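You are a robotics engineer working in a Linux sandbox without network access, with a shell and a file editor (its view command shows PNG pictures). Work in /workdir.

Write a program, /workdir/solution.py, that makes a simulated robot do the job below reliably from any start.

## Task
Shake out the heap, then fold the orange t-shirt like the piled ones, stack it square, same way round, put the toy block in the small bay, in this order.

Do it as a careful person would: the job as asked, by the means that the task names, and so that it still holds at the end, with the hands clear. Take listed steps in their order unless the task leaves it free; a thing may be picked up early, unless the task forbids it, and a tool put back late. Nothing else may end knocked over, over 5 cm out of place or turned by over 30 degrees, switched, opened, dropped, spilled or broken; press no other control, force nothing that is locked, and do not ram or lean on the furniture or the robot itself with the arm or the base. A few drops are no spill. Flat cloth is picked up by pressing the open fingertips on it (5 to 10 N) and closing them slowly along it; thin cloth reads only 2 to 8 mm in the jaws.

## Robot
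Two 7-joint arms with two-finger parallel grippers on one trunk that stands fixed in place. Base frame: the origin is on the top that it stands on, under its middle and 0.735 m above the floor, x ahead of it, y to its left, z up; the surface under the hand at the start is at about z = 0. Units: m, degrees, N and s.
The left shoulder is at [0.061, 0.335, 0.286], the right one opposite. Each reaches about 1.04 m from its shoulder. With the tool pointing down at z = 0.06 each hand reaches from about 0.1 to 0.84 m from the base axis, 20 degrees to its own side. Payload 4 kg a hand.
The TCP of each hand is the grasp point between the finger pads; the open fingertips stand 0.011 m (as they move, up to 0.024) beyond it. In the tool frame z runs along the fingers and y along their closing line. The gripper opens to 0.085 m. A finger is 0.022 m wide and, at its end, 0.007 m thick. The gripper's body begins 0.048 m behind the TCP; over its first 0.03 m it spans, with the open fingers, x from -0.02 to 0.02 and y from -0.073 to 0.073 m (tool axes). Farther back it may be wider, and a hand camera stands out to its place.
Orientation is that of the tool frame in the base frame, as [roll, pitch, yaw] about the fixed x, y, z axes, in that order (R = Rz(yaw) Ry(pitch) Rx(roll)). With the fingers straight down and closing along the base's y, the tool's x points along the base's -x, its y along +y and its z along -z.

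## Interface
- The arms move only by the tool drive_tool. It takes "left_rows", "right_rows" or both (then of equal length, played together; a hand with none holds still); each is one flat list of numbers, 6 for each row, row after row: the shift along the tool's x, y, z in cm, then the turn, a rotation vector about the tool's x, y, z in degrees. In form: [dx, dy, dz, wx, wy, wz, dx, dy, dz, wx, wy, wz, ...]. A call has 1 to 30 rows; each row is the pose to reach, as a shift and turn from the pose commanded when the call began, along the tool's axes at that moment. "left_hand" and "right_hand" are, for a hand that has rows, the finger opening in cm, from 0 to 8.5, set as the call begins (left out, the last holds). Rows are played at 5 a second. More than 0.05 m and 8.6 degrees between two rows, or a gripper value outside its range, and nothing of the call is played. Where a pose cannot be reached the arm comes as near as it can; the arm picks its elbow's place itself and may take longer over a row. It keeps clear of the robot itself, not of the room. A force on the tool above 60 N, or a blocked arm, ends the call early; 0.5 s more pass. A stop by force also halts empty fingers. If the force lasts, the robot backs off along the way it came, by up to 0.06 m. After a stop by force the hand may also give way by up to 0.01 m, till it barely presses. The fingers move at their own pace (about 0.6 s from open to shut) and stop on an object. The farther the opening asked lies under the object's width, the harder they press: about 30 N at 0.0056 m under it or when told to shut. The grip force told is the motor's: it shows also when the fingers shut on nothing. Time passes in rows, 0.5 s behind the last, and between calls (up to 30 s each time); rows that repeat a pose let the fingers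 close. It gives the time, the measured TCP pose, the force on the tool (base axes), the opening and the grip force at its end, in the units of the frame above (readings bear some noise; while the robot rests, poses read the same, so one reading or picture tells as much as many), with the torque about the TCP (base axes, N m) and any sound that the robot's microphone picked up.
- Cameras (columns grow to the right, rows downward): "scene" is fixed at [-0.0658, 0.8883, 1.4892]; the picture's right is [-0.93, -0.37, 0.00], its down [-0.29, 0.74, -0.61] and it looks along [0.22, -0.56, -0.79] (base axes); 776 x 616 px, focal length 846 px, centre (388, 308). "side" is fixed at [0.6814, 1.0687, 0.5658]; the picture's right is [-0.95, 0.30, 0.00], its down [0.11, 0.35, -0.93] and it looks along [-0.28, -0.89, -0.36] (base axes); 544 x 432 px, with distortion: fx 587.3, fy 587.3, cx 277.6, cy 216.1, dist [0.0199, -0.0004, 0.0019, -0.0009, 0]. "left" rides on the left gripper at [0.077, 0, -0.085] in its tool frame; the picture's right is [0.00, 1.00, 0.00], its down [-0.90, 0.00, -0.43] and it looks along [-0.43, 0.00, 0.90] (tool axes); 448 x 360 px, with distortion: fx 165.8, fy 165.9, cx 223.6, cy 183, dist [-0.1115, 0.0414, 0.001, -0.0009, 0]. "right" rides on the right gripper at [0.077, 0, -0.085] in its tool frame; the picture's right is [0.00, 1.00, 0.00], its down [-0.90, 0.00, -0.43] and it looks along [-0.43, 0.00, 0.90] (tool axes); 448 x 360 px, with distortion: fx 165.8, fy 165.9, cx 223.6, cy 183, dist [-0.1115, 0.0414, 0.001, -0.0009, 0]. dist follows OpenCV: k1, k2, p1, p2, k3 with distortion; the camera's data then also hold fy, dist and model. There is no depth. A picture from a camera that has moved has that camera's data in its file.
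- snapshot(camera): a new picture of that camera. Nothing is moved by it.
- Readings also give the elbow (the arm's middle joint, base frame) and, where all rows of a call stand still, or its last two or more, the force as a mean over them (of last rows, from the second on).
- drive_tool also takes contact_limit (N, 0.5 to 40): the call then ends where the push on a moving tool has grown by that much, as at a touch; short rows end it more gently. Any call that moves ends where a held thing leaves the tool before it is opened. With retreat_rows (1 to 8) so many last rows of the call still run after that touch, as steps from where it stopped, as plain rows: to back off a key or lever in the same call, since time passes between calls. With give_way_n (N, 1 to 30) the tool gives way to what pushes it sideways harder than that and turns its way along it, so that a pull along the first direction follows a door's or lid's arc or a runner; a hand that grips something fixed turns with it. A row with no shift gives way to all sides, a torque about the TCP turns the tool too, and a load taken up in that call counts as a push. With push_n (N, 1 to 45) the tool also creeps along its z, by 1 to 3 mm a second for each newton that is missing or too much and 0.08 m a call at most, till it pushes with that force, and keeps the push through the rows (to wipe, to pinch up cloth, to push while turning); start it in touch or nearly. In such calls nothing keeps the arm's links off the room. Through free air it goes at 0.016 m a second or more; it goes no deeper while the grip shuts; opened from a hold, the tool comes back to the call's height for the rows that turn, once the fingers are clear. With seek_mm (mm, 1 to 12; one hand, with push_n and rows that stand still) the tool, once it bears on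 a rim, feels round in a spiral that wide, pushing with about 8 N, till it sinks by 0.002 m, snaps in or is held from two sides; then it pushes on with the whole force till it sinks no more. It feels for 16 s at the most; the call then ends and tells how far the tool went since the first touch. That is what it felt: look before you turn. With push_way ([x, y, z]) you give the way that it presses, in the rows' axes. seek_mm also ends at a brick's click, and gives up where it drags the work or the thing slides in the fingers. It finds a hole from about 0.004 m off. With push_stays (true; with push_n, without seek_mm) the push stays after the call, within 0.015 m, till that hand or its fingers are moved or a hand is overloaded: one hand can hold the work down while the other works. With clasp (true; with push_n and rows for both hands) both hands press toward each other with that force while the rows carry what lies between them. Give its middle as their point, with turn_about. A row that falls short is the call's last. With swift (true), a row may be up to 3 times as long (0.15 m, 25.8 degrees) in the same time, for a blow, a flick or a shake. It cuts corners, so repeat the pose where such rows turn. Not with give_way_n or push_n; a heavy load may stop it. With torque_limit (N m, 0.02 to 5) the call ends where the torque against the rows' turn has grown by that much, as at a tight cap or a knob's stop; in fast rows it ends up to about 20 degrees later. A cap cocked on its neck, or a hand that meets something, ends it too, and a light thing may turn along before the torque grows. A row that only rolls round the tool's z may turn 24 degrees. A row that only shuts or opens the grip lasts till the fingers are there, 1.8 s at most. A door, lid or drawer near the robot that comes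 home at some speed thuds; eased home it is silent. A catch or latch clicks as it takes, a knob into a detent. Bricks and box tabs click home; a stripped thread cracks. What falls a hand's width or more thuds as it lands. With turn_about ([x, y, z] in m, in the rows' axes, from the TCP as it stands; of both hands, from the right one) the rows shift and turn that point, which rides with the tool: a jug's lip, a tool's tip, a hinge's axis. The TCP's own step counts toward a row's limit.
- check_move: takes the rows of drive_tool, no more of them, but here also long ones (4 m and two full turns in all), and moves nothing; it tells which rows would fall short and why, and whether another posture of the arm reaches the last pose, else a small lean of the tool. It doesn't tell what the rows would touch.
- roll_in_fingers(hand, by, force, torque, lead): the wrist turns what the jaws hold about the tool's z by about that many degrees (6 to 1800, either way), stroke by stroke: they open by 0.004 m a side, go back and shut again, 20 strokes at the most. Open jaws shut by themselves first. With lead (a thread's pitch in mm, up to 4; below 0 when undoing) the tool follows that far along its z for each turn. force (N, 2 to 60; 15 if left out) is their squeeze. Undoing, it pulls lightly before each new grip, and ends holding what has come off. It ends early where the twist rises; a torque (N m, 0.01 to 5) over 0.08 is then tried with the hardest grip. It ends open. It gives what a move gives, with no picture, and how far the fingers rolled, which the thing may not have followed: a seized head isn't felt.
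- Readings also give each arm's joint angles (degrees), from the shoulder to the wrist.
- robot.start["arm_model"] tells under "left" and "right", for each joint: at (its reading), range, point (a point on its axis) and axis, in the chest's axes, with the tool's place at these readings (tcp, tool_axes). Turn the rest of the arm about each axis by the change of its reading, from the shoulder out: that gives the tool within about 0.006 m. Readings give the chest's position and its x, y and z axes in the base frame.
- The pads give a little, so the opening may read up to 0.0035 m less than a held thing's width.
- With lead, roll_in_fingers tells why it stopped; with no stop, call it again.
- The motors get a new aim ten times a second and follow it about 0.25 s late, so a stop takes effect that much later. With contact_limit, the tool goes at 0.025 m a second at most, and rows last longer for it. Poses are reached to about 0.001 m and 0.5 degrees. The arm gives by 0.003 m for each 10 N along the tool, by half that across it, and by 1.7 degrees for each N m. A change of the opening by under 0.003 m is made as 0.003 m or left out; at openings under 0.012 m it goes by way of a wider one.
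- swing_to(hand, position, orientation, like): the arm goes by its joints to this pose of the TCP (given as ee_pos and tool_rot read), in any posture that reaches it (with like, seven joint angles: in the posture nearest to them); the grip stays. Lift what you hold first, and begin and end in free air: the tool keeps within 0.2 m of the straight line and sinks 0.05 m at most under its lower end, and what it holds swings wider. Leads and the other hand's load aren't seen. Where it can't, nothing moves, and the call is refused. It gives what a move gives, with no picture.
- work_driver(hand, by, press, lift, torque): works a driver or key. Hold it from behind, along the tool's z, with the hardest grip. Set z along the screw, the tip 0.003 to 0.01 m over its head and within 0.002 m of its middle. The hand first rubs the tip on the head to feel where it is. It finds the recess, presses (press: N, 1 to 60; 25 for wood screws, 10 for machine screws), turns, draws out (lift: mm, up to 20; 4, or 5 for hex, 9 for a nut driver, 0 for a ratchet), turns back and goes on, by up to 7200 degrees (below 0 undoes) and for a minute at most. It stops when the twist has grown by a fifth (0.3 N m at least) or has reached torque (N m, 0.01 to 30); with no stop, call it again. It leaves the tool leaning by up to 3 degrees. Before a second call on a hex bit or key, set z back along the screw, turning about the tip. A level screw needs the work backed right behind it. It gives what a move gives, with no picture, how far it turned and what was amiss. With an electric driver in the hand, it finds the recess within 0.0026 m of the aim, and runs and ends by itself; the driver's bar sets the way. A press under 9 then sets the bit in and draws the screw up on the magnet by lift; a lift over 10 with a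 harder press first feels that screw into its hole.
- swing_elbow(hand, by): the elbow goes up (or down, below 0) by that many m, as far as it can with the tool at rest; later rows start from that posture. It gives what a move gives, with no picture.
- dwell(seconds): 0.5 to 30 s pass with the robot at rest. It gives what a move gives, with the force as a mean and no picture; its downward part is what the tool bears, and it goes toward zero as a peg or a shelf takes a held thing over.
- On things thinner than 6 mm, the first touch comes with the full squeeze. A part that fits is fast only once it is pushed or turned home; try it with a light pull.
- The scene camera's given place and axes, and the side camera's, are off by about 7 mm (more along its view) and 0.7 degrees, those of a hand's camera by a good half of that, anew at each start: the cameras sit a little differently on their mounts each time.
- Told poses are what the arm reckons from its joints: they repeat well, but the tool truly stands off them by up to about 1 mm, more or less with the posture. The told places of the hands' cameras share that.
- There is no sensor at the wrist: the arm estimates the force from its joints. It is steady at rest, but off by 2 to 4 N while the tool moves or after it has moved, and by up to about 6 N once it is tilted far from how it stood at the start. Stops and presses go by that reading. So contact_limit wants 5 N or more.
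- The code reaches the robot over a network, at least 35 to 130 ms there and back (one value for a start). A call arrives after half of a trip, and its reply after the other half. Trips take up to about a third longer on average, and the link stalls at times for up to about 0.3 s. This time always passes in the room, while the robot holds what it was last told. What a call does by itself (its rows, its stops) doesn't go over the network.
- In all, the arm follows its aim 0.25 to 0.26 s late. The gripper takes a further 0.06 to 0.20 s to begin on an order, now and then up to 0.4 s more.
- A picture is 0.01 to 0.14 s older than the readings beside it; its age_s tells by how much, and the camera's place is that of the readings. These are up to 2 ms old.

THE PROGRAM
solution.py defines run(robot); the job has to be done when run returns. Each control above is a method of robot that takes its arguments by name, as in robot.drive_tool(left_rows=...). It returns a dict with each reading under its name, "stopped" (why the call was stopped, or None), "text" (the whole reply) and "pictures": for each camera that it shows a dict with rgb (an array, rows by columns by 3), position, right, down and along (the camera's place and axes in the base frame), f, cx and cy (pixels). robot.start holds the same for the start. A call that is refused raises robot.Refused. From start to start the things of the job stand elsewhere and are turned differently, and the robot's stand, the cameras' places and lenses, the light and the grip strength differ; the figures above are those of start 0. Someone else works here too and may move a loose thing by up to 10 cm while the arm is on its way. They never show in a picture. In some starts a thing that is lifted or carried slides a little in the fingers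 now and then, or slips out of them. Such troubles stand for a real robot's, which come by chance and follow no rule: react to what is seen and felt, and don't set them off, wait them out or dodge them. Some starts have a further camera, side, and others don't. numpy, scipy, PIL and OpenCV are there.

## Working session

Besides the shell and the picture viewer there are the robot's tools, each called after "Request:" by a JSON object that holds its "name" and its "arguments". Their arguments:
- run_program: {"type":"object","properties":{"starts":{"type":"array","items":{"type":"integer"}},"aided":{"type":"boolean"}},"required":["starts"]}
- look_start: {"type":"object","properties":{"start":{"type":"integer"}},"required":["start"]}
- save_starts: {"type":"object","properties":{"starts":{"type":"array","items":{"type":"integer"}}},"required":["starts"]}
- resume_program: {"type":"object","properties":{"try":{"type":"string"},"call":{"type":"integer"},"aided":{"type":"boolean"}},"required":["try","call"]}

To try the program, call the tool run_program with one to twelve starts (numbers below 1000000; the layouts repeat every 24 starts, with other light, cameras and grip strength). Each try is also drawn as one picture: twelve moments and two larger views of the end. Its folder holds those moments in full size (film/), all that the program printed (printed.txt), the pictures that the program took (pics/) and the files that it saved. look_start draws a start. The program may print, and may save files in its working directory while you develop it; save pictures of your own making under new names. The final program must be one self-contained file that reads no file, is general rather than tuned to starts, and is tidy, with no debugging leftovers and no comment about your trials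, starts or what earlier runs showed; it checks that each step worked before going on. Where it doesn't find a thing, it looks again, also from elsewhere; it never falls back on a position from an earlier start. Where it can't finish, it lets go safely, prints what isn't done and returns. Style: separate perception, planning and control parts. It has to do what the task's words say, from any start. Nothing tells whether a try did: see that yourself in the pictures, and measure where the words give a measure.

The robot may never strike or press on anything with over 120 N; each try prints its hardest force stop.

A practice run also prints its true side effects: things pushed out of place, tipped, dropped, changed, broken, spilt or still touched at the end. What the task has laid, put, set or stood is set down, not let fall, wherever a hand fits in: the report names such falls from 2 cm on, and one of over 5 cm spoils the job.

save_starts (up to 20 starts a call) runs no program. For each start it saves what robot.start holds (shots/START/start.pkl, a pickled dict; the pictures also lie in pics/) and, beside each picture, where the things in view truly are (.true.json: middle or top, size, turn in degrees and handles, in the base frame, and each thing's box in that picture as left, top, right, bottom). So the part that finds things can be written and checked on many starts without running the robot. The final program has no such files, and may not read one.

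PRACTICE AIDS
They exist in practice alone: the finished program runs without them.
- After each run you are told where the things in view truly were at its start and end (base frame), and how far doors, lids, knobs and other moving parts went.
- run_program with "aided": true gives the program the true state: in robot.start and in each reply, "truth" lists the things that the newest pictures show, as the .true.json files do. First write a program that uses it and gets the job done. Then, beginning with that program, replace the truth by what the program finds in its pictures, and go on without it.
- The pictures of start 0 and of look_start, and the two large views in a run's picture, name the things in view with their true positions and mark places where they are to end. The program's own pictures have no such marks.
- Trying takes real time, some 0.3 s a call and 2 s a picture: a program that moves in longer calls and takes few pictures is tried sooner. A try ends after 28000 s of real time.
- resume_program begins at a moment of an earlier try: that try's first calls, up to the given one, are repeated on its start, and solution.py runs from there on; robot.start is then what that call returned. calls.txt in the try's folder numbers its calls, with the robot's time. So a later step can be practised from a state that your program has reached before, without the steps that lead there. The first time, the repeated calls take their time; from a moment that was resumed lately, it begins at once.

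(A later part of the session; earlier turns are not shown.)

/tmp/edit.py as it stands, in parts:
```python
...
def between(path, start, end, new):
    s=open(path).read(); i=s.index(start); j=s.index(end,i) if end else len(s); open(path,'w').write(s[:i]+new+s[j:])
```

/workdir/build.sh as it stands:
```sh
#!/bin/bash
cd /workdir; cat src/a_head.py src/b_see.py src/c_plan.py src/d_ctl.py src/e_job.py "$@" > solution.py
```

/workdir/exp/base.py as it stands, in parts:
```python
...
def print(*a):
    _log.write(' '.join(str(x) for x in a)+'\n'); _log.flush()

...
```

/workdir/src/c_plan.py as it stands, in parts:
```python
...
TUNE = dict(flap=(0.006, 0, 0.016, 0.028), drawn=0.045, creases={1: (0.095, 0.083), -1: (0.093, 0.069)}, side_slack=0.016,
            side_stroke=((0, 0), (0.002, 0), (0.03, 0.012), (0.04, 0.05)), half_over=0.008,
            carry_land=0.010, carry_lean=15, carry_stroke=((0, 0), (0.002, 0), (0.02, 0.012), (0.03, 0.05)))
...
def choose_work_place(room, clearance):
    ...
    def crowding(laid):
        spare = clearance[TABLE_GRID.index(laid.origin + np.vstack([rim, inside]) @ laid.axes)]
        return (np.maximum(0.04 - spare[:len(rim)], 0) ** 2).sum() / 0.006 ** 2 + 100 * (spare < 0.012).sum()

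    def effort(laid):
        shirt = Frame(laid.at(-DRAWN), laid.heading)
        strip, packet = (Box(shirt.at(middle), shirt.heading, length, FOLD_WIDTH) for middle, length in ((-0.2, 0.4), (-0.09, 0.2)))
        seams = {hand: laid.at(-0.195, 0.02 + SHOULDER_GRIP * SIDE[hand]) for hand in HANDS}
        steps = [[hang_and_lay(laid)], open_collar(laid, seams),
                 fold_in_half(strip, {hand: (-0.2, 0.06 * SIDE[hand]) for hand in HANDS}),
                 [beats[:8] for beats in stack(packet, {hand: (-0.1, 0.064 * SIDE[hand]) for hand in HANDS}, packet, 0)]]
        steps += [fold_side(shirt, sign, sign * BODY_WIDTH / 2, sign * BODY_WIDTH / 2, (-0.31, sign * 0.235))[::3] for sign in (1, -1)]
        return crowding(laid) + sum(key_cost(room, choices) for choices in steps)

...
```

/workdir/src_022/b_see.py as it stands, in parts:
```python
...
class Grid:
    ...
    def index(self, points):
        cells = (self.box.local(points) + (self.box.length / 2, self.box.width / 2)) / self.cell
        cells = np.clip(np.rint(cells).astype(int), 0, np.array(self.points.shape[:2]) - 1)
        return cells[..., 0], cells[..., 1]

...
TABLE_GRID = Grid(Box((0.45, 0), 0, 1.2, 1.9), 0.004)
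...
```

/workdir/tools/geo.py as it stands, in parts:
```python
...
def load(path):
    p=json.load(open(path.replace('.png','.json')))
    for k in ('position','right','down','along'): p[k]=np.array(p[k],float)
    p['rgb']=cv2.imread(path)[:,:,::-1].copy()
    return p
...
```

View /workdir/out/a.png

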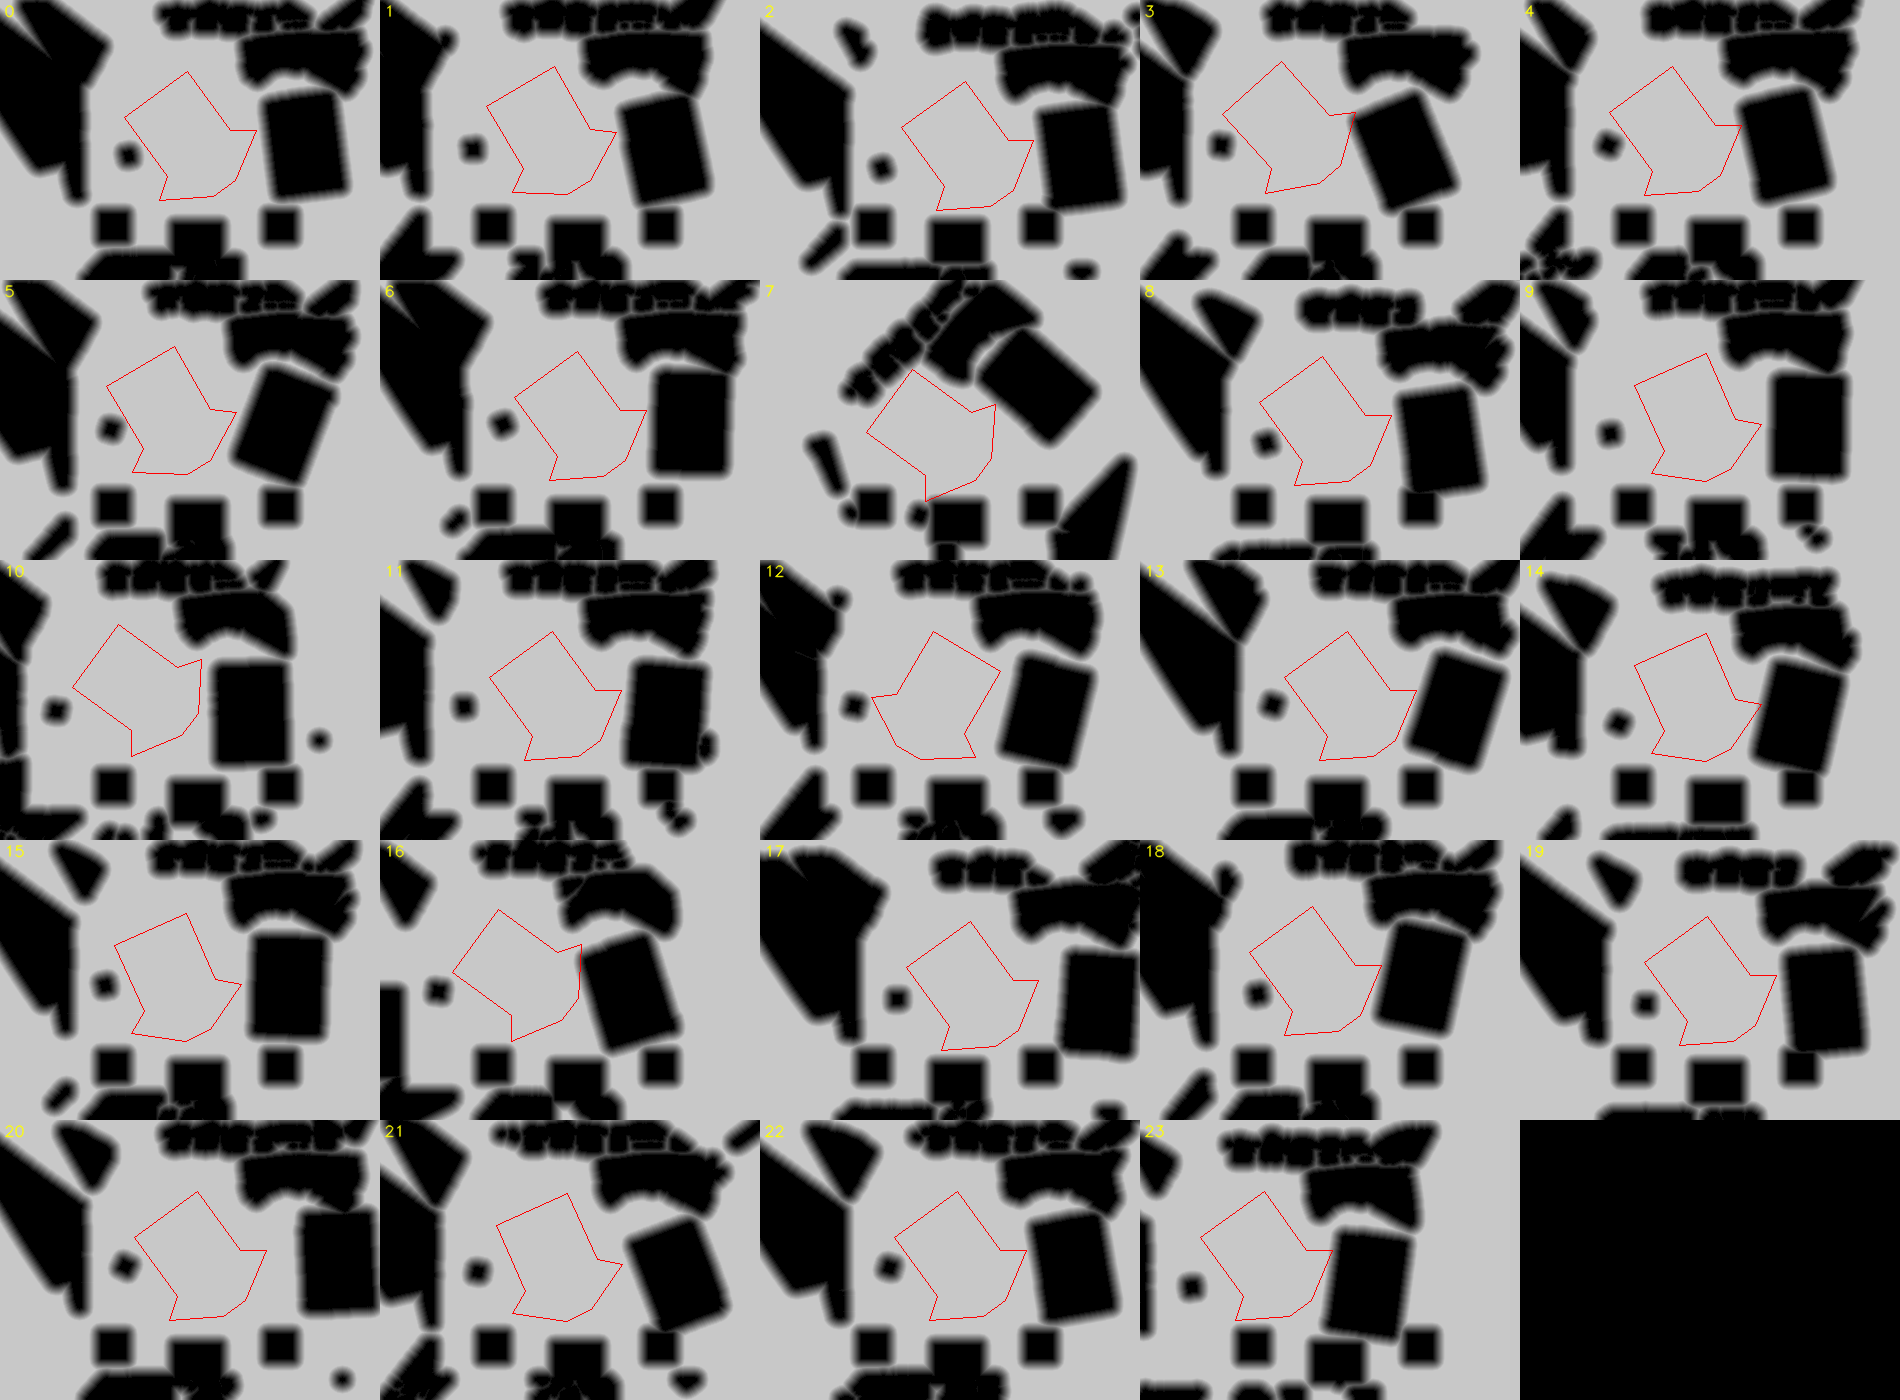

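```bash
cd /workdir && python - <<'EOF'
exec(open('/tmp/edit.py').read())
C='src/c_plan.py'
between(C,'        spare = clearance[TABLE_GRID.index(laid.origin + np.vstack([rim','\n    def effort','''        outer, inner = (clearance[TABLE_GRID.index(laid.origin + points @ laid.axes)] for points in (rim, inside))
        return (np.maximum(0.04 - outer, 0) ** 2).sum() / 0.006 ** 2 + 100 * ((outer == 0).sum() + (inner < 0.008).sum())
''')
EOF
./build.sh exp/dbg.py exp/vary0.py; python -m tools.place 7 23 12 16 3 10; python -m tools.mock2 7 23 12 16; for k in 7 23 12 16; do grep -A1 -E "^\w+ strain" /tmp/mock_start$k/log.txt | grep -B1 "  ?" | cut -c1-400; grep -E "^     \?" /tmp/mock_start$k/log.txt | cut -c1-300; echo; done
```

```text
7 | [0.48 0.22] 48 [ 56   7  21   3 100   6] clear 0 14s
23 | [0.59 0.42] 36 [24  8 31  3 83  7] clear 8 14s
12 | [ 0.6  -0.04] -30 [12  5  7  1  1  1] clear 16 13s
16 | [0.58 0.39] 48 [24  2 26  2 47  3] clear 0 12s
3 | [0.62 0.34] 42 [24  2 25  1 10  2] clear 0 14s
10 | [0.58 0.4 ] 54 [45  2 28  2  3  2] clear 34 14s
The shirt is folded and stacked, and the block is in the small bay.
7 ['laid [0.516 0.216] 42.0 pile true [ 0.563 -0.292] 50.0 '] side:4 side:4 half:2 s5:2 [] t=185 20s
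The shirt is folded and stacked, and the block is in the small bay.
23 ['laid [0.59  0.443] 36.0 pile true [ 0.342 -0.122] -7.0 '] side:4 side:5 [] t=158 18s
The shirt is folded and stacked, and the block is in the small bay.
12 ['laid [0.63 0.08] 0.0 pile true [ 0.384 -0.362] -13.0 '] side:4 half:2 block:1 [] t=159 17s
The shirt is folded and stacked, and the block is in the small bay.
16 ['laid [0.583 0.425] 54.0 pile true [ 0.384 -0.187] 19.0 '] side:2 side:4 s6:2 [] t=158 17s
heap strain 0 choices 1 clear 1
     ? 16:l.j2 0.008 | 17:l.j2 0.010 | 19:l.j2 0.010
--
block strain 0 choices 2 clear 2
     ? 3:r.fixed 0.015 | 4*:r.fixed 0.015
     ? 16:l.j2 0.008 | 17:l.j2 0.010 | 19:l.j2 0.010
     ? 13:l.az 0.008 | 14:l.az 0.009 | 15:l.az 0.011
     ? 6:l.near 0.009 l.fixed 0.016 | 7:l.near 0.009 l.fixed 0.020 | 8*:l.near 0.009 l.fixed 0.020
     ? 5:l.az 0.012 | 6:l.az 0.011 | 7*:l.az 0.011 | 16:l.j7 0.009 | 17:l.j7 0.009
     ? 28:l.az 0.008
     ? 3:r.fixed 0.015 | 4*:r.fixed 0.015

     ? 6:r.far 0.015 | 7:r.far 0.016 | 8*:r.far 0.016
     ? 6:l.j7 0.010 | 7:l.j7 0.008 | 8*:l.j7 0.008

     ? 5:l.j7 0.009 r.near 0.012 r.flip 0.017 | 6:l.j7 0.009 r.near 0.013 r.flip 0.019 | 7*:l.j7 0.009 r.near 0.013 r.flip 0.019

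     ? 5:l.az 0.012 | 6:l.az 0.012 | 7*:l.az 0.012
     ? 28:l.az 0.008
```

```bash
cd /workdir && grep "^= survey" /tmp/mock_start12/log.txt | cut -c1-300; python - <<'EOF'
import pickle
R=pickle.load(open('/workdir/out/rooms.pkl','rb'))
for k in sorted(R): print(k,R[k]['block'][0],R[k]['laid'],R[k]['dir'][-14:])
EOF
```

```text
= survey None cal [-5.105 -1.234 -8.562] [  1.487   3.34  -14.692] wall [0.869 0.004] 0.1 side -0.569 block [0.392 0.422] 71.6 0.035 x 0.034 pile [ 0.383 -0.365] -12.8 0.211 x 0.177 tray [ 0.351 -0.358] 167.0 0.372 x 0.257 laid [0.63 0.08] 0.0 pile true [ 0.384 -0.362] -13.0 pile err [-0.001 -0.004]
0 [0.344 0.273] (array([0.59 , 0.163]), 36.0) /019_start2160
1 [0.371 0.415] (array([0.66 , 0.185]), 18.0) /017_start1465
2 [0.294 0.3  ] (array([0.622, 0.165]), 30.0) /017_start1490
3 [0.386 0.463] (array([0.616, 0.361]), 42.0) /019_start2187
4 [0.387 0.433] (array([0.63 , 0.328]), 36.0) /018_start1900
5 [0.371 0.343] (array([0.59 , 0.243]), 36.0) /019_start2213
6 [0.389 0.295] (array([0.596, 0.141]), 42.0) /018_start1854
7 [0.025 0.148] (array([0.501, 0.231]), 48.0) /019_start2023
8 [0.314 0.282] (array([0.57 , 0.183]), 36.0) /019_start2096
9 [0.353 0.426] (array([0.692, 0.185]), 24.0) /016_start1281
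10 [0.363 0.562] (array([0.616, 0.386]), 42.0) /019_start2074
11 [0.381 0.45 ] (array([0.692, 0.185]), 24.0) /016_start1307
12 [0.383 0.41 ] (array([ 0.602, -0.065]), -30.0) /019_start2244
13 [0.388 0.256] (array([0.61 , 0.108]), 36.0) /018_start1957
14 [0.314 0.391] (array([0.57 , 0.233]), 36.0) /019_start2270
15 [0.385 0.367] (array([0.596, 0.221]), 42.0) /018_start1935
16 [0.362 0.554] (array([0.629, 0.282]), 6.0) /016_start1384
17 [0.331 0.239] (array([0.57 , 0.088]), 36.0) /019_start2297
18 [0.35  0.316] (array([0.596, 0.241]), 42.0) /016_start1410
19 [0.311 0.285] (array([0.57 , 0.163]), 36.0) /019_start2131
20 [0.382 0.286] (array([0.622, 0.145]), 30.0) /017_start1724
21 [0.36  0.396] (array([0.692, 0.205]), 24.0) /016_start1437
22 [0.377 0.27 ] (array([0.622, 0.15 ]), 30.0) /019_start2158
23 [0.299 0.58 ] (array([0.576, 0.436]), 42.0) /019_start2063
```

```bash
cd /workdir && cat > exp/vary23.py <<'EOF'

def VARY(k):
    if k % 2: TUNE['side_stroke'] = ((0, 0), (0.002, 0), (0.015, 0.014), (0.02, 0.05))
EOF
./build.sh exp/dbg.py exp/vary23.py && python -c "
print([2592+24*k+l for k,l in enumerate([7,23,12,16,8,22,3,1,2,9,17,21])])"
```

```text
[2599, 2639, 2652, 2680, 2696, 2734, 2739, 2761, 2786, 2817, 2849, 2877]
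```

Request:
{"name": "run_program", "arguments": {"starts": [2599,2639,2652,2680,2696,2734,2739,2761,2786,2817,2849,2877]}}

```text
start 2599: the program ran to its end; ended at 127 s after 73 calls; force stops 0; side effects: none; picture: runs/023_start2599/film.png
truly, at the start (base frame, m): orange t-shirt middle [0.48, 0.159, 0.032], its own corners (two of the hem, then the upper outer ends) [[0.435, 0.093, 0.001], [0.473, 0.155, 0.001], [0.588, 0.137, 0.001], [0.386, 0.163, 0.001]], the middle of its top edge [0.55, 0.211, 0.005], 21% lying open; toy block middle [0.02, 0.149, 0.02], turned -25.0 degrees; small bay top [0.453, -0.422, 0.005], turned -41.0 degrees; packet of paper clips middle [0.532, 0.352, 0.021], turned -42.0 degrees; packet of labels middle [0.452, 0.426, 0.025], turned -48.0 degrees; packet of rubber bands middle [0.615, 0.275, 0.03], turned -45.0 degrees; folded teal t-shirt middle [0.563, -0.292, 0.036], turned -40.0 degrees; packet of price tags middle [0.689, 0.189, 0.025], turned -48.0 degrees; folded blue t-shirt middle [0.576, -0.285, 0.015], turned -43.0 degrees
truly, at the end (base frame, m): orange t-shirt middle [0.28, 0.076, 0.005], its own corners (two of the hem, then the upper outer ends) [[0.301, 0.311, 0.002], [0.537, 0.159, 0.002], [0.413, -0.123, 0.018], [0.058, 0.146, 0.009]], the middle of its top edge [0.177, -0.064, 0.002], 91% lying open; toy block middle [0.02, 0.149, 0.02], turned -25.0 degrees; small bay top [0.453, -0.422, 0.005], turned -41.0 degrees
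Stopped at folding its sides: the arms have no clear way. Not done: folding its sides; folding it in half; stacking it; putting the block in the small bay

start 2639: the program ran to its end; ended at 231 s after 121 calls; force stops 0; side effects: none; picture: runs/023_start2639/film.png
truly, at the start (base frame, m): orange t-shirt middle [0.597, 0.271, 0.032], its own corners (two of the hem, then the upper outer ends) [[0.518, 0.274, 0.001], [0.59, 0.275, 0.001], [0.637, 0.168, 0.001], [0.549, 0.353, 0.001]], the middle of its top edge [0.678, 0.241, 0.005], 21% lying open; toy block middle [0.302, 0.579, 0.02], turned -81.0 degrees; small bay top [0.173, -0.102, 0.005], turned -98.0 degrees; folded teal t-shirt middle [0.342, -0.122, 0.036], turned -97.0 degrees; folded blue t-shirt middle [0.351, -0.137, 0.015], turned -99.0 degrees; memory tray middle [0.311, -0.121, 0.009], turned -98.0 degrees
truly, at the end (base frame, m): orange t-shirt middle [0.339, -0.119, 0.061], its own corners (two of the hem, then the upper outer ends) [[0.409, -0.086, 0.054], [0.409, -0.179, 0.052], [0.411, -0.079, 0.056], [0.376, -0.137, 0.068]], the middle of its top edge [0.437, -0.143, 0.05], 27% lying open; toy block middle [0.177, -0.104, 0.025], turned 172.0 degrees; small bay top [0.173, -0.102, 0.005], turned -98.0 degrees; folded teal t-shirt middle [0.342, -0.122, 0.036], turned -97.0 degrees; memory tray middle [0.311, -0.121, 0.009], turned -98.0 degrees; folded blue t-shirt middle [0.351, -0.137, 0.015], turned -99.0 degrees
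The shirt is folded and stacked, and the block is in the small bay.

start 2652: the program ran to its end; ended at 219 s after 114 calls; force stops 0; side effects: none; picture: runs/023_start2652/film.png
truly, at the start (base frame, m): orange t-shirt middle [0.687, 0.152, 0.032], its own corners (two of the hem, then the upper outer ends) [[0.608, 0.145, 0.001], [0.68, 0.156, 0.001], [0.74, 0.056, 0.001], [0.629, 0.227, 0.001]], the middle of its top edge [0.771, 0.133, 0.005], 20% lying open; toy block middle [0.383, 0.411, 0.02], turned -107.0 degrees; small bay top [0.218, -0.324, 0.005], turned -104.0 degrees; folded teal t-shirt middle [0.384, -0.362, 0.036], turned -103.0 degrees; folded blue t-shirt middle [0.392, -0.374, 0.015], turned -105.0 degrees; memory tray middle [0.353, -0.357, 0.009], turned -104.0 degrees; blue towel middle [0.727, -0.317, 0.01], its own corners [[0.596, -0.501, 0.001], [0.817, -0.54, 0.001], [0.802, -0.089, 0.001], [0.628, -0.127, 0.001]], 59% lying open
truly, at the end (base frame, m): orange t-shirt middle [0.378, -0.363, 0.06], its own corners (two of the hem, then the upper outer ends) [[0.457, -0.345, 0.058], [0.434, -0.464, 0.051], [0.435, -0.35, 0.051], [0.402, -0.42, 0.066]], the middle of its top edge [0.478, -0.404, 0.048], 28% lying open; toy block middle [0.221, -0.326, 0.025], turned 166.0 degrees; small bay top [0.218, -0.324, 0.005], turned -104.0 degrees; folded teal t-shirt middle [0.384, -0.362, 0.036], turned -103.0 degrees; memory tray middle [0.353, -0.357, 0.009], turned -104.0 degrees; folded blue t-shirt middle [0.392, -0.374, 0.015], turned -105.0 degrees; brown shipping box back bottom flap middle [0.011, -0.341, -0.123], turned to 0.0 degrees (shut 90.0, open 0.0)
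truly, parts that move: brown shipping box left bottom flap turns from 90 (shut) to 0 (open) degrees: 0 at the start, 0 to 0 on the way, 0 at the end; brown shipping box front bottom flap turns from 90 (shut) to 0 (open) degrees: 0 at the start, 0 to 0 on the way, 0 at the end; brown shipping box back bottom flap turns from 90 (shut) to 0 (open) degrees: 0 at the start, 0 to 0 on the way, 0 at the end
The shirt is folded and stacked, and the block is in the small bay.

start 2680: the program ran to its end; ended at 221 s after 116 calls; force stops 0; side effects: none; picture: runs/023_start2680/film.png
truly, at the start (base frame, m): orange t-shirt middle [0.645, 0.215, 0.032], its own corners (two of the hem, then the upper outer ends) [[0.565, 0.215, 0.001], [0.638, 0.219, 0.001], [0.688, 0.114, 0.001], [0.594, 0.295, 0.001]], the middle of its top edge [0.727, 0.188, 0.005], 20% lying open; toy block middle [0.373, 0.562, 0.02], turned -97.0 degrees; small bay top [0.223, -0.242, 0.005], turned -73.0 degrees; folded teal t-shirt middle [0.384, -0.187, 0.036], turned -71.0 degrees; folded blue t-shirt middle [0.397, -0.188, 0.015], turned -74.0 degrees; memory tray middle [0.355, -0.2, 0.009], turned -73.0 degrees
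truly, at the end (base frame, m): orange t-shirt middle [0.382, -0.193, 0.06], its own corners (two of the hem, then the upper outer ends) [[0.413, -0.169, 0.053], [0.442, -0.239, 0.059], [0.43, -0.176, 0.049], [0.453, -0.194, 0.069]], the middle of its top edge [0.502, -0.157, 0.035], 29% lying open; toy block middle [0.226, -0.245, 0.025], turned -163.0 degrees; small bay top [0.223, -0.242, 0.005], turned -73.0 degrees; folded teal t-shirt middle [0.384, -0.187, 0.036], turned -71.0 degrees; memory tray middle [0.355, -0.2, 0.009], turned -73.0 degrees; folded blue t-shirt middle [0.397, -0.188, 0.015], turned -74.0 degrees; brown shipping box back bottom flap middle [0.011, -0.191, -0.123], turned to 0.0 degrees (shut 90.0, open 0.0); brown shipping box front bottom flap middle [0.011, -0.021, -0.133], turned to 0.0 degrees (shut 90.0, open 0.0); brown shipping box left bottom flap middle [0.015, 0.014, -0.126], turned to 0.0 degrees (shut 90.0, open 0.0)
truly, parts that move: brown shipping box left bottom flap turns from 90 (shut) to 0 (open) degrees: 0 at the start, 0 to 0 on the way, 0 at the end; brown shipping box front bottom flap turns from 90 (shut) to 0 (open) degrees: 0 at the start, 0 to 0 on the way, 0 at the end; brown shipping box back bottom flap turns from 90 (shut) to 0 (open) degrees: 0 at the start, 0 to 0 on the way, 0 at the end
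The shirt is folded and stacked, and the block is in the small bay.

start 2696: the program ran to its end; ended at 247 s after 122 calls; force stops 0; side effects: none; picture: runs/023_start2696/film.png
truly, at the start (base frame, m): orange t-shirt middle [0.581, 0.02, 0.032], its own corners (two of the hem, then the upper outer ends) [[0.507, -0.01, 0.001], [0.573, 0.021, 0.001], [0.659, -0.058, 0.001], [0.504, 0.075, 0.001]], the middle of its top edge [0.668, 0.025, 0.005], 21% lying open; toy block middle [0.314, 0.282, 0.02], turned -72.0 degrees; small bay top [0.189, -0.429, 0.005], turned -81.0 degrees; folded teal t-shirt middle [0.357, -0.4, 0.036], turned -80.0 degrees; folded blue t-shirt middle [0.371, -0.4, 0.015], turned -83.0 degrees; memory tray middle [0.327, -0.408, 0.009], turned -81.0 degrees; blue towel middle [0.677, -0.417, 0.01], its own corners [[0.546, -0.601, 0.001], [0.767, -0.64, 0.001], [0.752, -0.189, 0.001], [0.578, -0.227, 0.001]], 59% lying open; packet of drawing pins middle [0.825, -0.266, 0.021], turned -87.0 degrees
truly, at the end (base frame, m): orange t-shirt middle [0.352, -0.4, 0.061], its own corners (two of the hem, then the upper outer ends) [[0.436, -0.357, 0.056], [0.458, -0.453, 0.053], [0.352, -0.331, 0.056], [0.383, -0.441, 0.059]], the middle of its top edge [0.45, -0.393, 0.054], 25% lying open; toy block middle [0.196, -0.43, 0.025], turned 99.0 degrees; small bay top [0.189, -0.429, 0.005], turned -81.0 degrees; folded teal t-shirt middle [0.357, -0.4, 0.036], turned -80.0 degrees; memory tray middle [0.327, -0.408, 0.009], turned -81.0 degrees; folded blue t-shirt middle [0.371, -0.4, 0.015], turned -83.0 degrees
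The shirt is folded and stacked, and the block is in the small bay.

start 2734: the program ran to its end; ended at 246 s after 121 calls; force stops 0; side effects: none; picture: runs/023_start2734/film.png
truly, at the start (base frame, m): orange t-shirt middle [0.68, -0.056, 0.032], its own corners (two of the hem, then the upper outer ends) [[0.601, -0.06, 0.001], [0.673, -0.052, 0.001], [0.729, -0.154, 0.001], [0.625, 0.021, 0.001]], the middle of its top edge [0.764, -0.078, 0.005], 20% lying open; toy block middle [0.38, 0.27, 0.02], turned -108.0 degrees; small bay top [0.245, -0.483, 0.005], turned -80.0 degrees; folded teal t-shirt middle [0.412, -0.45, 0.036], turned -79.0 degrees; folded blue t-shirt middle [0.426, -0.449, 0.015], turned -81.0 degrees; memory tray middle [0.382, -0.459, 0.009], turned -80.0 degrees; blue towel middle [0.727, -0.417, 0.01], its own corners [[0.596, -0.601, 0.001], [0.817, -0.64, 0.001], [0.802, -0.189, 0.001], [0.628, -0.227, 0.001]], 59% lying open
truly, at the end (base frame, m): orange t-shirt middle [0.408, -0.452, 0.06], its own corners (two of the hem, then the upper outer ends) [[0.483, -0.401, 0.054], [0.507, -0.475, 0.054], [0.404, -0.421, 0.054], [0.461, -0.496, 0.061]], the middle of its top edge [0.52, -0.448, 0.048], 27% lying open; toy block middle [0.248, -0.487, 0.025], turned 10.0 degrees; small bay top [0.245, -0.483, 0.005], turned -80.0 degrees; folded teal t-shirt middle [0.412, -0.45, 0.036], turned -79.0 degrees; memory tray middle [0.382, -0.459, 0.009], turned -80.0 degrees; folded blue t-shirt middle [0.426, -0.449, 0.015], turned -81.0 degrees
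The shirt is folded and stacked, and the block is in the small bay.

start 2739: the program ran to its end; ended at 227 s after 118 calls; force stops 0; side effects: none; picture: runs/023_start2739/film.png
truly, at the start (base frame, m): orange t-shirt middle [0.709, 0.169, 0.032], its own corners (two of the hem, then the upper outer ends) [[0.632, 0.151, 0.001], [0.702, 0.171, 0.001], [0.774, 0.08, 0.001], [0.643, 0.235, 0.001]], the middle of its top edge [0.796, 0.16, 0.005], 20% lying open; toy block middle [0.388, 0.463, 0.02], turned -97.0 degrees; small bay top [0.234, -0.313, 0.005], turned -68.0 degrees; folded teal t-shirt middle [0.39, -0.246, 0.036], turned -67.0 degrees; folded blue t-shirt middle [0.403, -0.25, 0.015], turned -69.0 degrees; memory tray middle [0.363, -0.261, 0.009], turned -68.0 degrees; packet of labels middle [0.871, 0.332, 0.025], turned -93.0 degrees; packet of paper clips middle [0.875, 0.223, 0.021], turned -87.0 degrees; blue towel middle [0.727, -0.267, 0.01], its own corners [[0.596, -0.451, 0.001], [0.817, -0.49, 0.001], [0.802, -0.039, 0.001], [0.628, -0.077, 0.001]], 59% lying open
truly, at the end (base frame, m): orange t-shirt middle [0.384, -0.251, 0.059], its own corners (two of the hem, then the upper outer ends) [[0.408, -0.154, 0.058], [0.46, -0.28, 0.053], [0.47, -0.205, 0.05], [0.441, -0.264, 0.068]], the middle of its top edge [0.498, -0.202, 0.047], 32% lying open; toy block middle [0.241, -0.315, 0.025], turned -158.0 degrees; small bay top [0.234, -0.313, 0.005], turned -68.0 degrees; folded teal t-shirt middle [0.39, -0.246, 0.036], turned -67.0 degrees; memory tray middle [0.363, -0.261, 0.009], turned -68.0 degrees; folded blue t-shirt middle [0.403, -0.25, 0.015], turned -69.0 degrees
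The shirt is folded and stacked, and the block is in the small bay.

start 2761: the program ran to its end; ended at 235 s after 119 calls; force stops 0; side effects: none; picture: runs/023_start2761/film.png
truly, at the start (base frame, m): orange t-shirt middle [0.698, 0.218, 0.032], its own corners (two of the hem, then the upper outer ends) [[0.62, 0.207, 0.001], [0.691, 0.221, 0.001], [0.755, 0.123, 0.001], [0.638, 0.29, 0.001]], the middle of its top edge [0.784, 0.201, 0.005], 20% lying open; toy block middle [0.369, 0.419, 0.02], turned -85.0 degrees; small bay top [0.234, -0.377, 0.005], turned -78.0 degrees; folded teal t-shirt middle [0.399, -0.337, 0.036], turned -76.0 degrees; folded blue t-shirt middle [0.413, -0.336, 0.015], turned -79.0 degrees; memory tray middle [0.37, -0.347, 0.009], turned -78.0 degrees
truly, at the end (base frame, m): orange t-shirt middle [0.395, -0.336, 0.061], its own corners (two of the hem, then the upper outer ends) [[0.447, -0.287, 0.053], [0.492, -0.385, 0.052], [0.459, -0.296, 0.054], [0.441, -0.358, 0.069]], the middle of its top edge [0.501, -0.3, 0.048], 29% lying open; toy block middle [0.24, -0.381, 0.025], turned 103.0 degrees; small bay top [0.234, -0.377, 0.005], turned -78.0 degrees; folded teal t-shirt middle [0.399, -0.337, 0.036], turned -76.0 degrees; memory tray middle [0.37, -0.347, 0.009], turned -78.0 degrees; folded blue t-shirt middle [0.413, -0.336, 0.015], turned -79.0 degrees
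The shirt is folded and stacked, and the block is in the small bay.

start 2786: the program ran to its end; ended at 252 s after 125 calls; force stops 0; side effects: none; picture: runs/023_start2786/film.png
truly, at the start (base frame, m): orange t-shirt middle [0.666, 0.065, 0.032], its own corners (two of the hem, then the upper outer ends) [[0.588, 0.055, 0.001], [0.659, 0.068, 0.001], [0.722, -0.031, 0.001], [0.606, 0.137, 0.001]], the middle of its top edge [0.752, 0.048, 0.005], 21% lying open; toy block middle [0.301, 0.299, 0.02], turned -73.0 degrees; small bay top [0.204, -0.505, 0.005], turned -83.0 degrees; folded teal t-shirt middle [0.372, -0.479, 0.036], turned -81.0 degrees; folded blue t-shirt middle [0.386, -0.48, 0.015], turned -84.0 degrees; memory tray middle [0.342, -0.487, 0.009], turned -83.0 degrees
truly, at the end (base frame, m): orange t-shirt middle [0.367, -0.48, 0.061], its own corners (two of the hem, then the upper outer ends) [[0.416, -0.431, 0.053], [0.474, -0.533, 0.05], [0.43, -0.435, 0.062], [0.416, -0.515, 0.069]], the middle of its top edge [0.47, -0.477, 0.048], 27% lying open; toy block middle [0.206, -0.507, 0.025], turned 8.0 degrees; small bay top [0.204, -0.505, 0.005], turned -83.0 degrees; folded teal t-shirt middle [0.372, -0.479, 0.036], turned -81.0 degrees; memory tray middle [0.342, -0.487, 0.009], turned -83.0 degrees; folded blue t-shirt middle [0.386, -0.48, 0.015], turned -84.0 degrees
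The shirt is folded and stacked, and the block is in the small bay.

start 2817: the program ran to its end; ended at 246 s after 123 calls; force stops 0; side effects: none; picture: runs/023_start2817/film.png
truly, at the start (base frame, m): orange t-shirt middle [0.666, 0.212, 0.032], its own corners (two of the hem, then the upper outer ends) [[0.592, 0.184, 0.001], [0.659, 0.213, 0.001], [0.743, 0.132, 0.001], [0.591, 0.269, 0.001]], the middle of its top edge [0.753, 0.215, 0.005], 20% lying open; toy block middle [0.356, 0.425, 0.02], turned -79.0 degrees; small bay top [0.244, -0.36, 0.005], turned -91.0 degrees; blue towel middle [0.727, -0.267, 0.01], its own corners [[0.596, -0.451, 0.001], [0.817, -0.49, 0.001], [0.802, -0.039, 0.001], [0.628, -0.077, 0.001]], 59% lying open; folded teal t-shirt middle [0.414, -0.36, 0.036], turned -90.0 degrees; folded blue t-shirt middle [0.424, -0.369, 0.015], turned -93.0 degrees; memory tray middle [0.383, -0.363, 0.009], turned -91.0 degrees; packet of drawing pins middle [0.875, -0.116, 0.021], turned -87.0 degrees; packet of price tags middle [0.871, -0.003, 0.025], turned -93.0 degrees
truly, at the end (base frame, m): orange t-shirt middle [0.409, -0.359, 0.059], its own corners (two of the hem, then the upper outer ends) [[0.473, -0.332, 0.063], [0.495, -0.443, 0.051], [0.449, -0.346, 0.051], [0.446, -0.409, 0.065]], the middle of its top edge [0.522, -0.358, 0.048], 29% lying open; toy block middle [0.245, -0.361, 0.025], turned 89.0 degrees; small bay top [0.244, -0.36, 0.005], turned -91.0 degrees; folded teal t-shirt middle [0.414, -0.36, 0.036], turned -90.0 degrees; memory tray middle [0.383, -0.363, 0.009], turned -91.0 degrees; folded blue t-shirt middle [0.424, -0.369, 0.015], turned -93.0 degrees
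The shirt is folded and stacked, and the block is in the small bay.

start 2849: the program ran to its end; ended at 254 s after 130 calls; force stops 0; side effects: none; picture: runs/023_start2849/film.png
truly, at the start (base frame, m): orange t-shirt middle [0.63, 0.015, 0.032], its own corners (two of the hem, then the upper outer ends) [[0.556, -0.015, 0.001], [0.622, 0.016, 0.001], [0.709, -0.062, 0.001], [0.553, 0.07, 0.001]], the middle of its top edge [0.716, 0.021, 0.005], 21% lying open; toy block middle [0.336, 0.238, 0.02], turned -86.0 degrees; small bay top [0.175, -0.555, 0.005], turned -93.0 degrees
truly, at the end (base frame, m): orange t-shirt middle [0.344, -0.573, 0.066], its own corners (two of the hem, then the upper outer ends) [[0.418, -0.58, 0.079], [0.425, -0.634, 0.052], [0.399, -0.546, 0.055], [0.35, -0.627, 0.074]], the middle of its top edge [0.437, -0.587, 0.063], 23% lying open; toy block middle [0.179, -0.558, 0.025], turned 177.0 degrees; small bay top [0.175, -0.555, 0.005], turned -93.0 degrees; folded teal t-shirt middle [0.345, -0.562, 0.036], turned -92.0 degrees; memory tray middle [0.314, -0.564, 0.009], turned -93.0 degrees; folded blue t-shirt middle [0.355, -0.573, 0.015], turned -95.0 degrees
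The shirt is folded and stacked, and the block is in the small bay.

start 2877: the program ran to its end; ended at 242 s after 121 calls; force stops 0; side effects: none; picture: runs/023_start2877/film.png
truly, at the start (base frame, m): orange t-shirt middle [0.637, 0.138, 0.032], its own corners (two of the hem, then the upper outer ends) [[0.559, 0.124, 0.001], [0.63, 0.14, 0.001], [0.698, 0.046, 0.001], [0.573, 0.207, 0.001]], the middle of its top edge [0.723, 0.125, 0.005], 21% lying open; toy block middle [0.359, 0.4, 0.02], turned -104.0 degrees; small bay top [0.217, -0.449, 0.005], turned -69.0 degrees; folded teal t-shirt middle [0.375, -0.385, 0.036], turned -68.0 degrees; folded blue t-shirt middle [0.388, -0.388, 0.015], turned -71.0 degrees; memory tray middle [0.347, -0.399, 0.009], turned -69.0 degrees; blue towel middle [0.727, -0.317, 0.01], its own corners [[0.596, -0.501, 0.001], [0.817, -0.54, 0.001], [0.802, -0.089, 0.001], [0.628, -0.127, 0.001]], 59% lying open
truly, at the end (base frame, m): orange t-shirt middle [0.377, -0.385, 0.062], its own corners (two of the hem, then the upper outer ends) [[0.423, -0.336, 0.052], [0.473, -0.404, 0.054], [0.4, -0.421, 0.059], [0.434, -0.403, 0.076]], the middle of its top edge [0.481, -0.344, 0.047], 27% lying open; toy block middle [0.223, -0.452, 0.025], turned 21.0 degrees; small bay top [0.217, -0.449, 0.005], turned -69.0 degrees; folded teal t-shirt middle [0.375, -0.385, 0.036], turned -68.0 degrees; memory tray middle [0.347, -0.399, 0.009], turned -69.0 degrees; folded blue t-shirt middle [0.388, -0.388, 0.015], turned -71.0 degrees
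The shirt is folded and stacked, and the block is in the small bay.
```

```bash
cd /workdir; cp -r src src_023; python -m tools.fin 023; python -m tools.crease 023; grep -E "SETBACK|REFUSED|CRASH|BALK" runs/023_*/log.txt | cut -c1-200 | head -30; for d in runs/023_*; do echo $d $(grep -E "^\w+ strain" $d/log.txt | awk '{print $1}' | grep -v -E "^s[1-6v]$" | tr '\n' ' ') $(grep -c "short by" $d/log.txt); done; grep -E "^=|strain|  \?" runs/023_start2599/log.txt | cut -c1-330
```

```text
2599 -
2639 T 215x190 all [239 203] w [176 182 189 192 201 180] off [0 7] -1.7
2652 T 215x193 all [231 207] w [173 185 190 193 206 183] off [1 2] -5.4
2680 T 233x184 all [243 197] w [171 180 190 192 175 163] off [ 6 -8] 1.1
2696 T 210x180 all [226 205] w [164 167 176 183 197 186] off [0 3] -2.7
2734 T 215x183 all [231 190] w [179 182 184 186 179 169] off [4 3] -3.4
2739 T 227x203 all [234 213] w [192 193 198 212 210 194] off [4 2] -2.9
2761 T 219x194 all [232 205] w [191 190 188 197 200 193] off [5 4] 0.3
2786 T 216x190 all [231 204] w [175 182 192 191 195 195] off [1 4] -1.4
2817 T 220x195 all [234 207] w [178 184 192 204 206 188] off [4 0] -2.9
2849 T 207x153 all [232 176] w [149 148 152 155 166 164] off [  0 -11] -5.8
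2877 T 213x187 all [230 198] w [185 182 185 193 191 185] off [12  3] 0.4
2652 |  89 -17 w28  98  +0 w23 mid  84 |  67  -8 w28  89  -5 w23 mid  76
2680 |  90  +4 w15  98  -9 w15 mid  94 |  71 -18 w28  87 -12 w20 mid  62
2696 |  88 -17 w28  97 -13 w23 mid  83 |  64  -7 w28  85  -2 w23 mid  72
2734 |  89  -7 w27  98  -4 w25 mid  94 |  69  -6 w27  89  -2 w27 mid  78
2739 |  89  -2 w16 100 +10 w20 mid 103 |  71  -3 w23  91 -13 w28 mid  77
2761 |  87  +0 w16  96  +3 w23 mid  99 |  70  +2 w16  90  +0 w23 mid  84
2786 |  88  -3 w25  97  +0 w25 mid  94 |  69  -3 w20  90  -7 w25 mid  77
2817 |  89  +0 w25  97  -7 w25 mid  99 |  70  -2 w27  91  +2 w25 mid  79
2849 |  89 -27 w23  98  +0 w23 mid  75 |  58  -5 w28  79  -8 w28 mid  65
2877 |  89  +2 w15  98  -6 w23 mid  98 |  69  +0 w21  88  +3 w21 mid  82
runs/023_start2599/log.txt:SETBACK fold_side the arms have no clear way
runs/023_start2599/log.txt:SETBACK fold_side the arms have no clear way
runs/023_start2599/log.txt:SETBACK fold_side the arms have no clear way
runs/023_start2599/log.txt:SETBACK fold_side the arms have no clear way
runs/023_start2599/log.txt:SETBACK fold_side the arms have no clear way
runs/023_start2639/log.txt:      off [0. 0. 0.] [0. 0. 0.] BALK 2 10
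runs/023_start2639/log.txt:SETBACK fold_side stopped in row 1 (left hand): the arm was blocked (arm near the other arm); the commanded pose is now the measured one
runs/023_start2639/log.txt:   REFUSED swing_to {'hand': 'right', 'position': [0.4884, 0.4374, 0.0607], 'like': [54.79031716268198, 71.34394569549558, 0.0, 45.78926557159474, -43.32556842945729, 26.917
runs/023_start2639/log.txt:   REFUSED swing_to {'hand': 'right', 'position': [0.4884, 0.4374, 0.06069999999999999], 'like': [54.79031716268198, 71.34394569549558, 0.0, 45.78926557159474, -43.325568429
runs/023_start2639/log.txt:   REFUSED swing_to {'hand': 'right', 'position': [0.4884, 0.4374, 0.14453925102501716], 'like': [54.79031716268198, 64.99795813521497, 0.0, 44.082606286027904, -34.55738515
runs/023_start2599 heap flap side side side side side 0
runs/023_start2639 heap flap side side half stack stack block block block 1
runs/023_start2652 heap flap side side half stack stack block block block 0
runs/023_start2680 heap flap side side half stack stack block block block 0
runs/023_start2696 heap flap side side half stack stack block block block 0
runs/023_start2734 heap flap side side half stack stack block block block 0
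runs/023_start2739 heap flap side side half stack stack block block block 0
runs/023_start2761 heap flap side side half stack stack block block block 0
runs/023_start2786 heap flap side side half stack stack block block block 0
runs/023_start2817 heap flap side side half stack stack block block block 0
runs/023_start2849 heap flap side side half stack stack block block block block 1
runs/023_start2877 heap flap side side half stack stack block block block 0
sv strain 0 choices 4 clear 4
sv strain 0 choices 2 clear 2
= survey None cal [ 2.707  0.436 -5.104] [0.297 0.956 0.786] wall [0.726 0.157] 45.5 side -0.111 block [0.018 0.148] 63.4 0.037 x 0.038 pile [ 0.562 -0.296] 50.5 0.210 x 0.173 tray [ 0.549 -0.317] -131.5 0.356 x 0.246 laid [0.483 0.27 ] 54.0 cpu 9.5
s1 strain 0 choices 4 clear 4
= is_spread False [0.512 0.219] 53.2 w 0.156 len 0.142 twist -15 False True [-0.13   0.078 -0.08  -0.11 ] cpu 0.1
heap strain 0 choices 1 clear 1
     ? 16:l.j2 0.009 | 17:l.j2 0.012 r.shelf 0.015 | 19:l.j2 0.012 r.shelf 0.015 | 22:r.shelf 0.011 | 24:r.back 0.016 | 25:r.back 0.016
= spread None cpu 0.4
s1 strain 0 choices 4 clear 4
= is_spread False [0.467 0.273] 49.2 w 0.319 len 0.282 twist -5 True False [-0.297  0.229 -0.258 -0.216] cpu 0.1
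flap strain 0 choices 3 clear 3
     ? 5:l.j7 0.009 | 6:l.j7 0.009 | 7*:l.j7 0.009 | 14:l.az 0.012 | 15:l.az 0.012 | 16:l.az 0.010
= spread None cpu 0.2
s1 strain 0 choices 4 clear 4
= is_spread True [0.407 0.253] 56.9 w 0.313 len 0.391 twist 2 True True [-0.301  0.261 -0.314 -0.219] cpu 0.2
= is_narrow False [-0.294  0.261] [-0.309 -0.222] hem 0.150 -0.160 cpu 0.1
side strain 0 choices 6 clear 0
s3 strain 0 choices 4 clear 4
= is_narrow False [-0.29   0.258] [-0.309 -0.222] hem 0.153 -0.160 cpu 0.1
side strain 0 choices 6 clear 0
s3 strain 0 choices 4 clear 4
= is_narrow False [-0.288  0.254] [-0.309 -0.221] hem 0.151 -0.160 cpu 0.1
side strain 0 choices 6 clear 0
s3 strain 0 choices 4 clear 4
= is_narrow False [-0.288  0.254] [-0.308 -0.222] hem 0.151 -0.160 cpu 0.1
side strain 0 choices 6 clear 0
s3 strain 0 choices 4 clear 4
= is_narrow False [-0.288  0.253] [-0.308 -0.222] hem 0.151 -0.160 cpu 0.1
side strain 0 choices 6 clear 0
s3 strain 0 choices 4 clear 4
= is_narrow False [-0.288  0.253] [-0.308 -0.221] hem 0.151 -0.160 cpu 0.1
```

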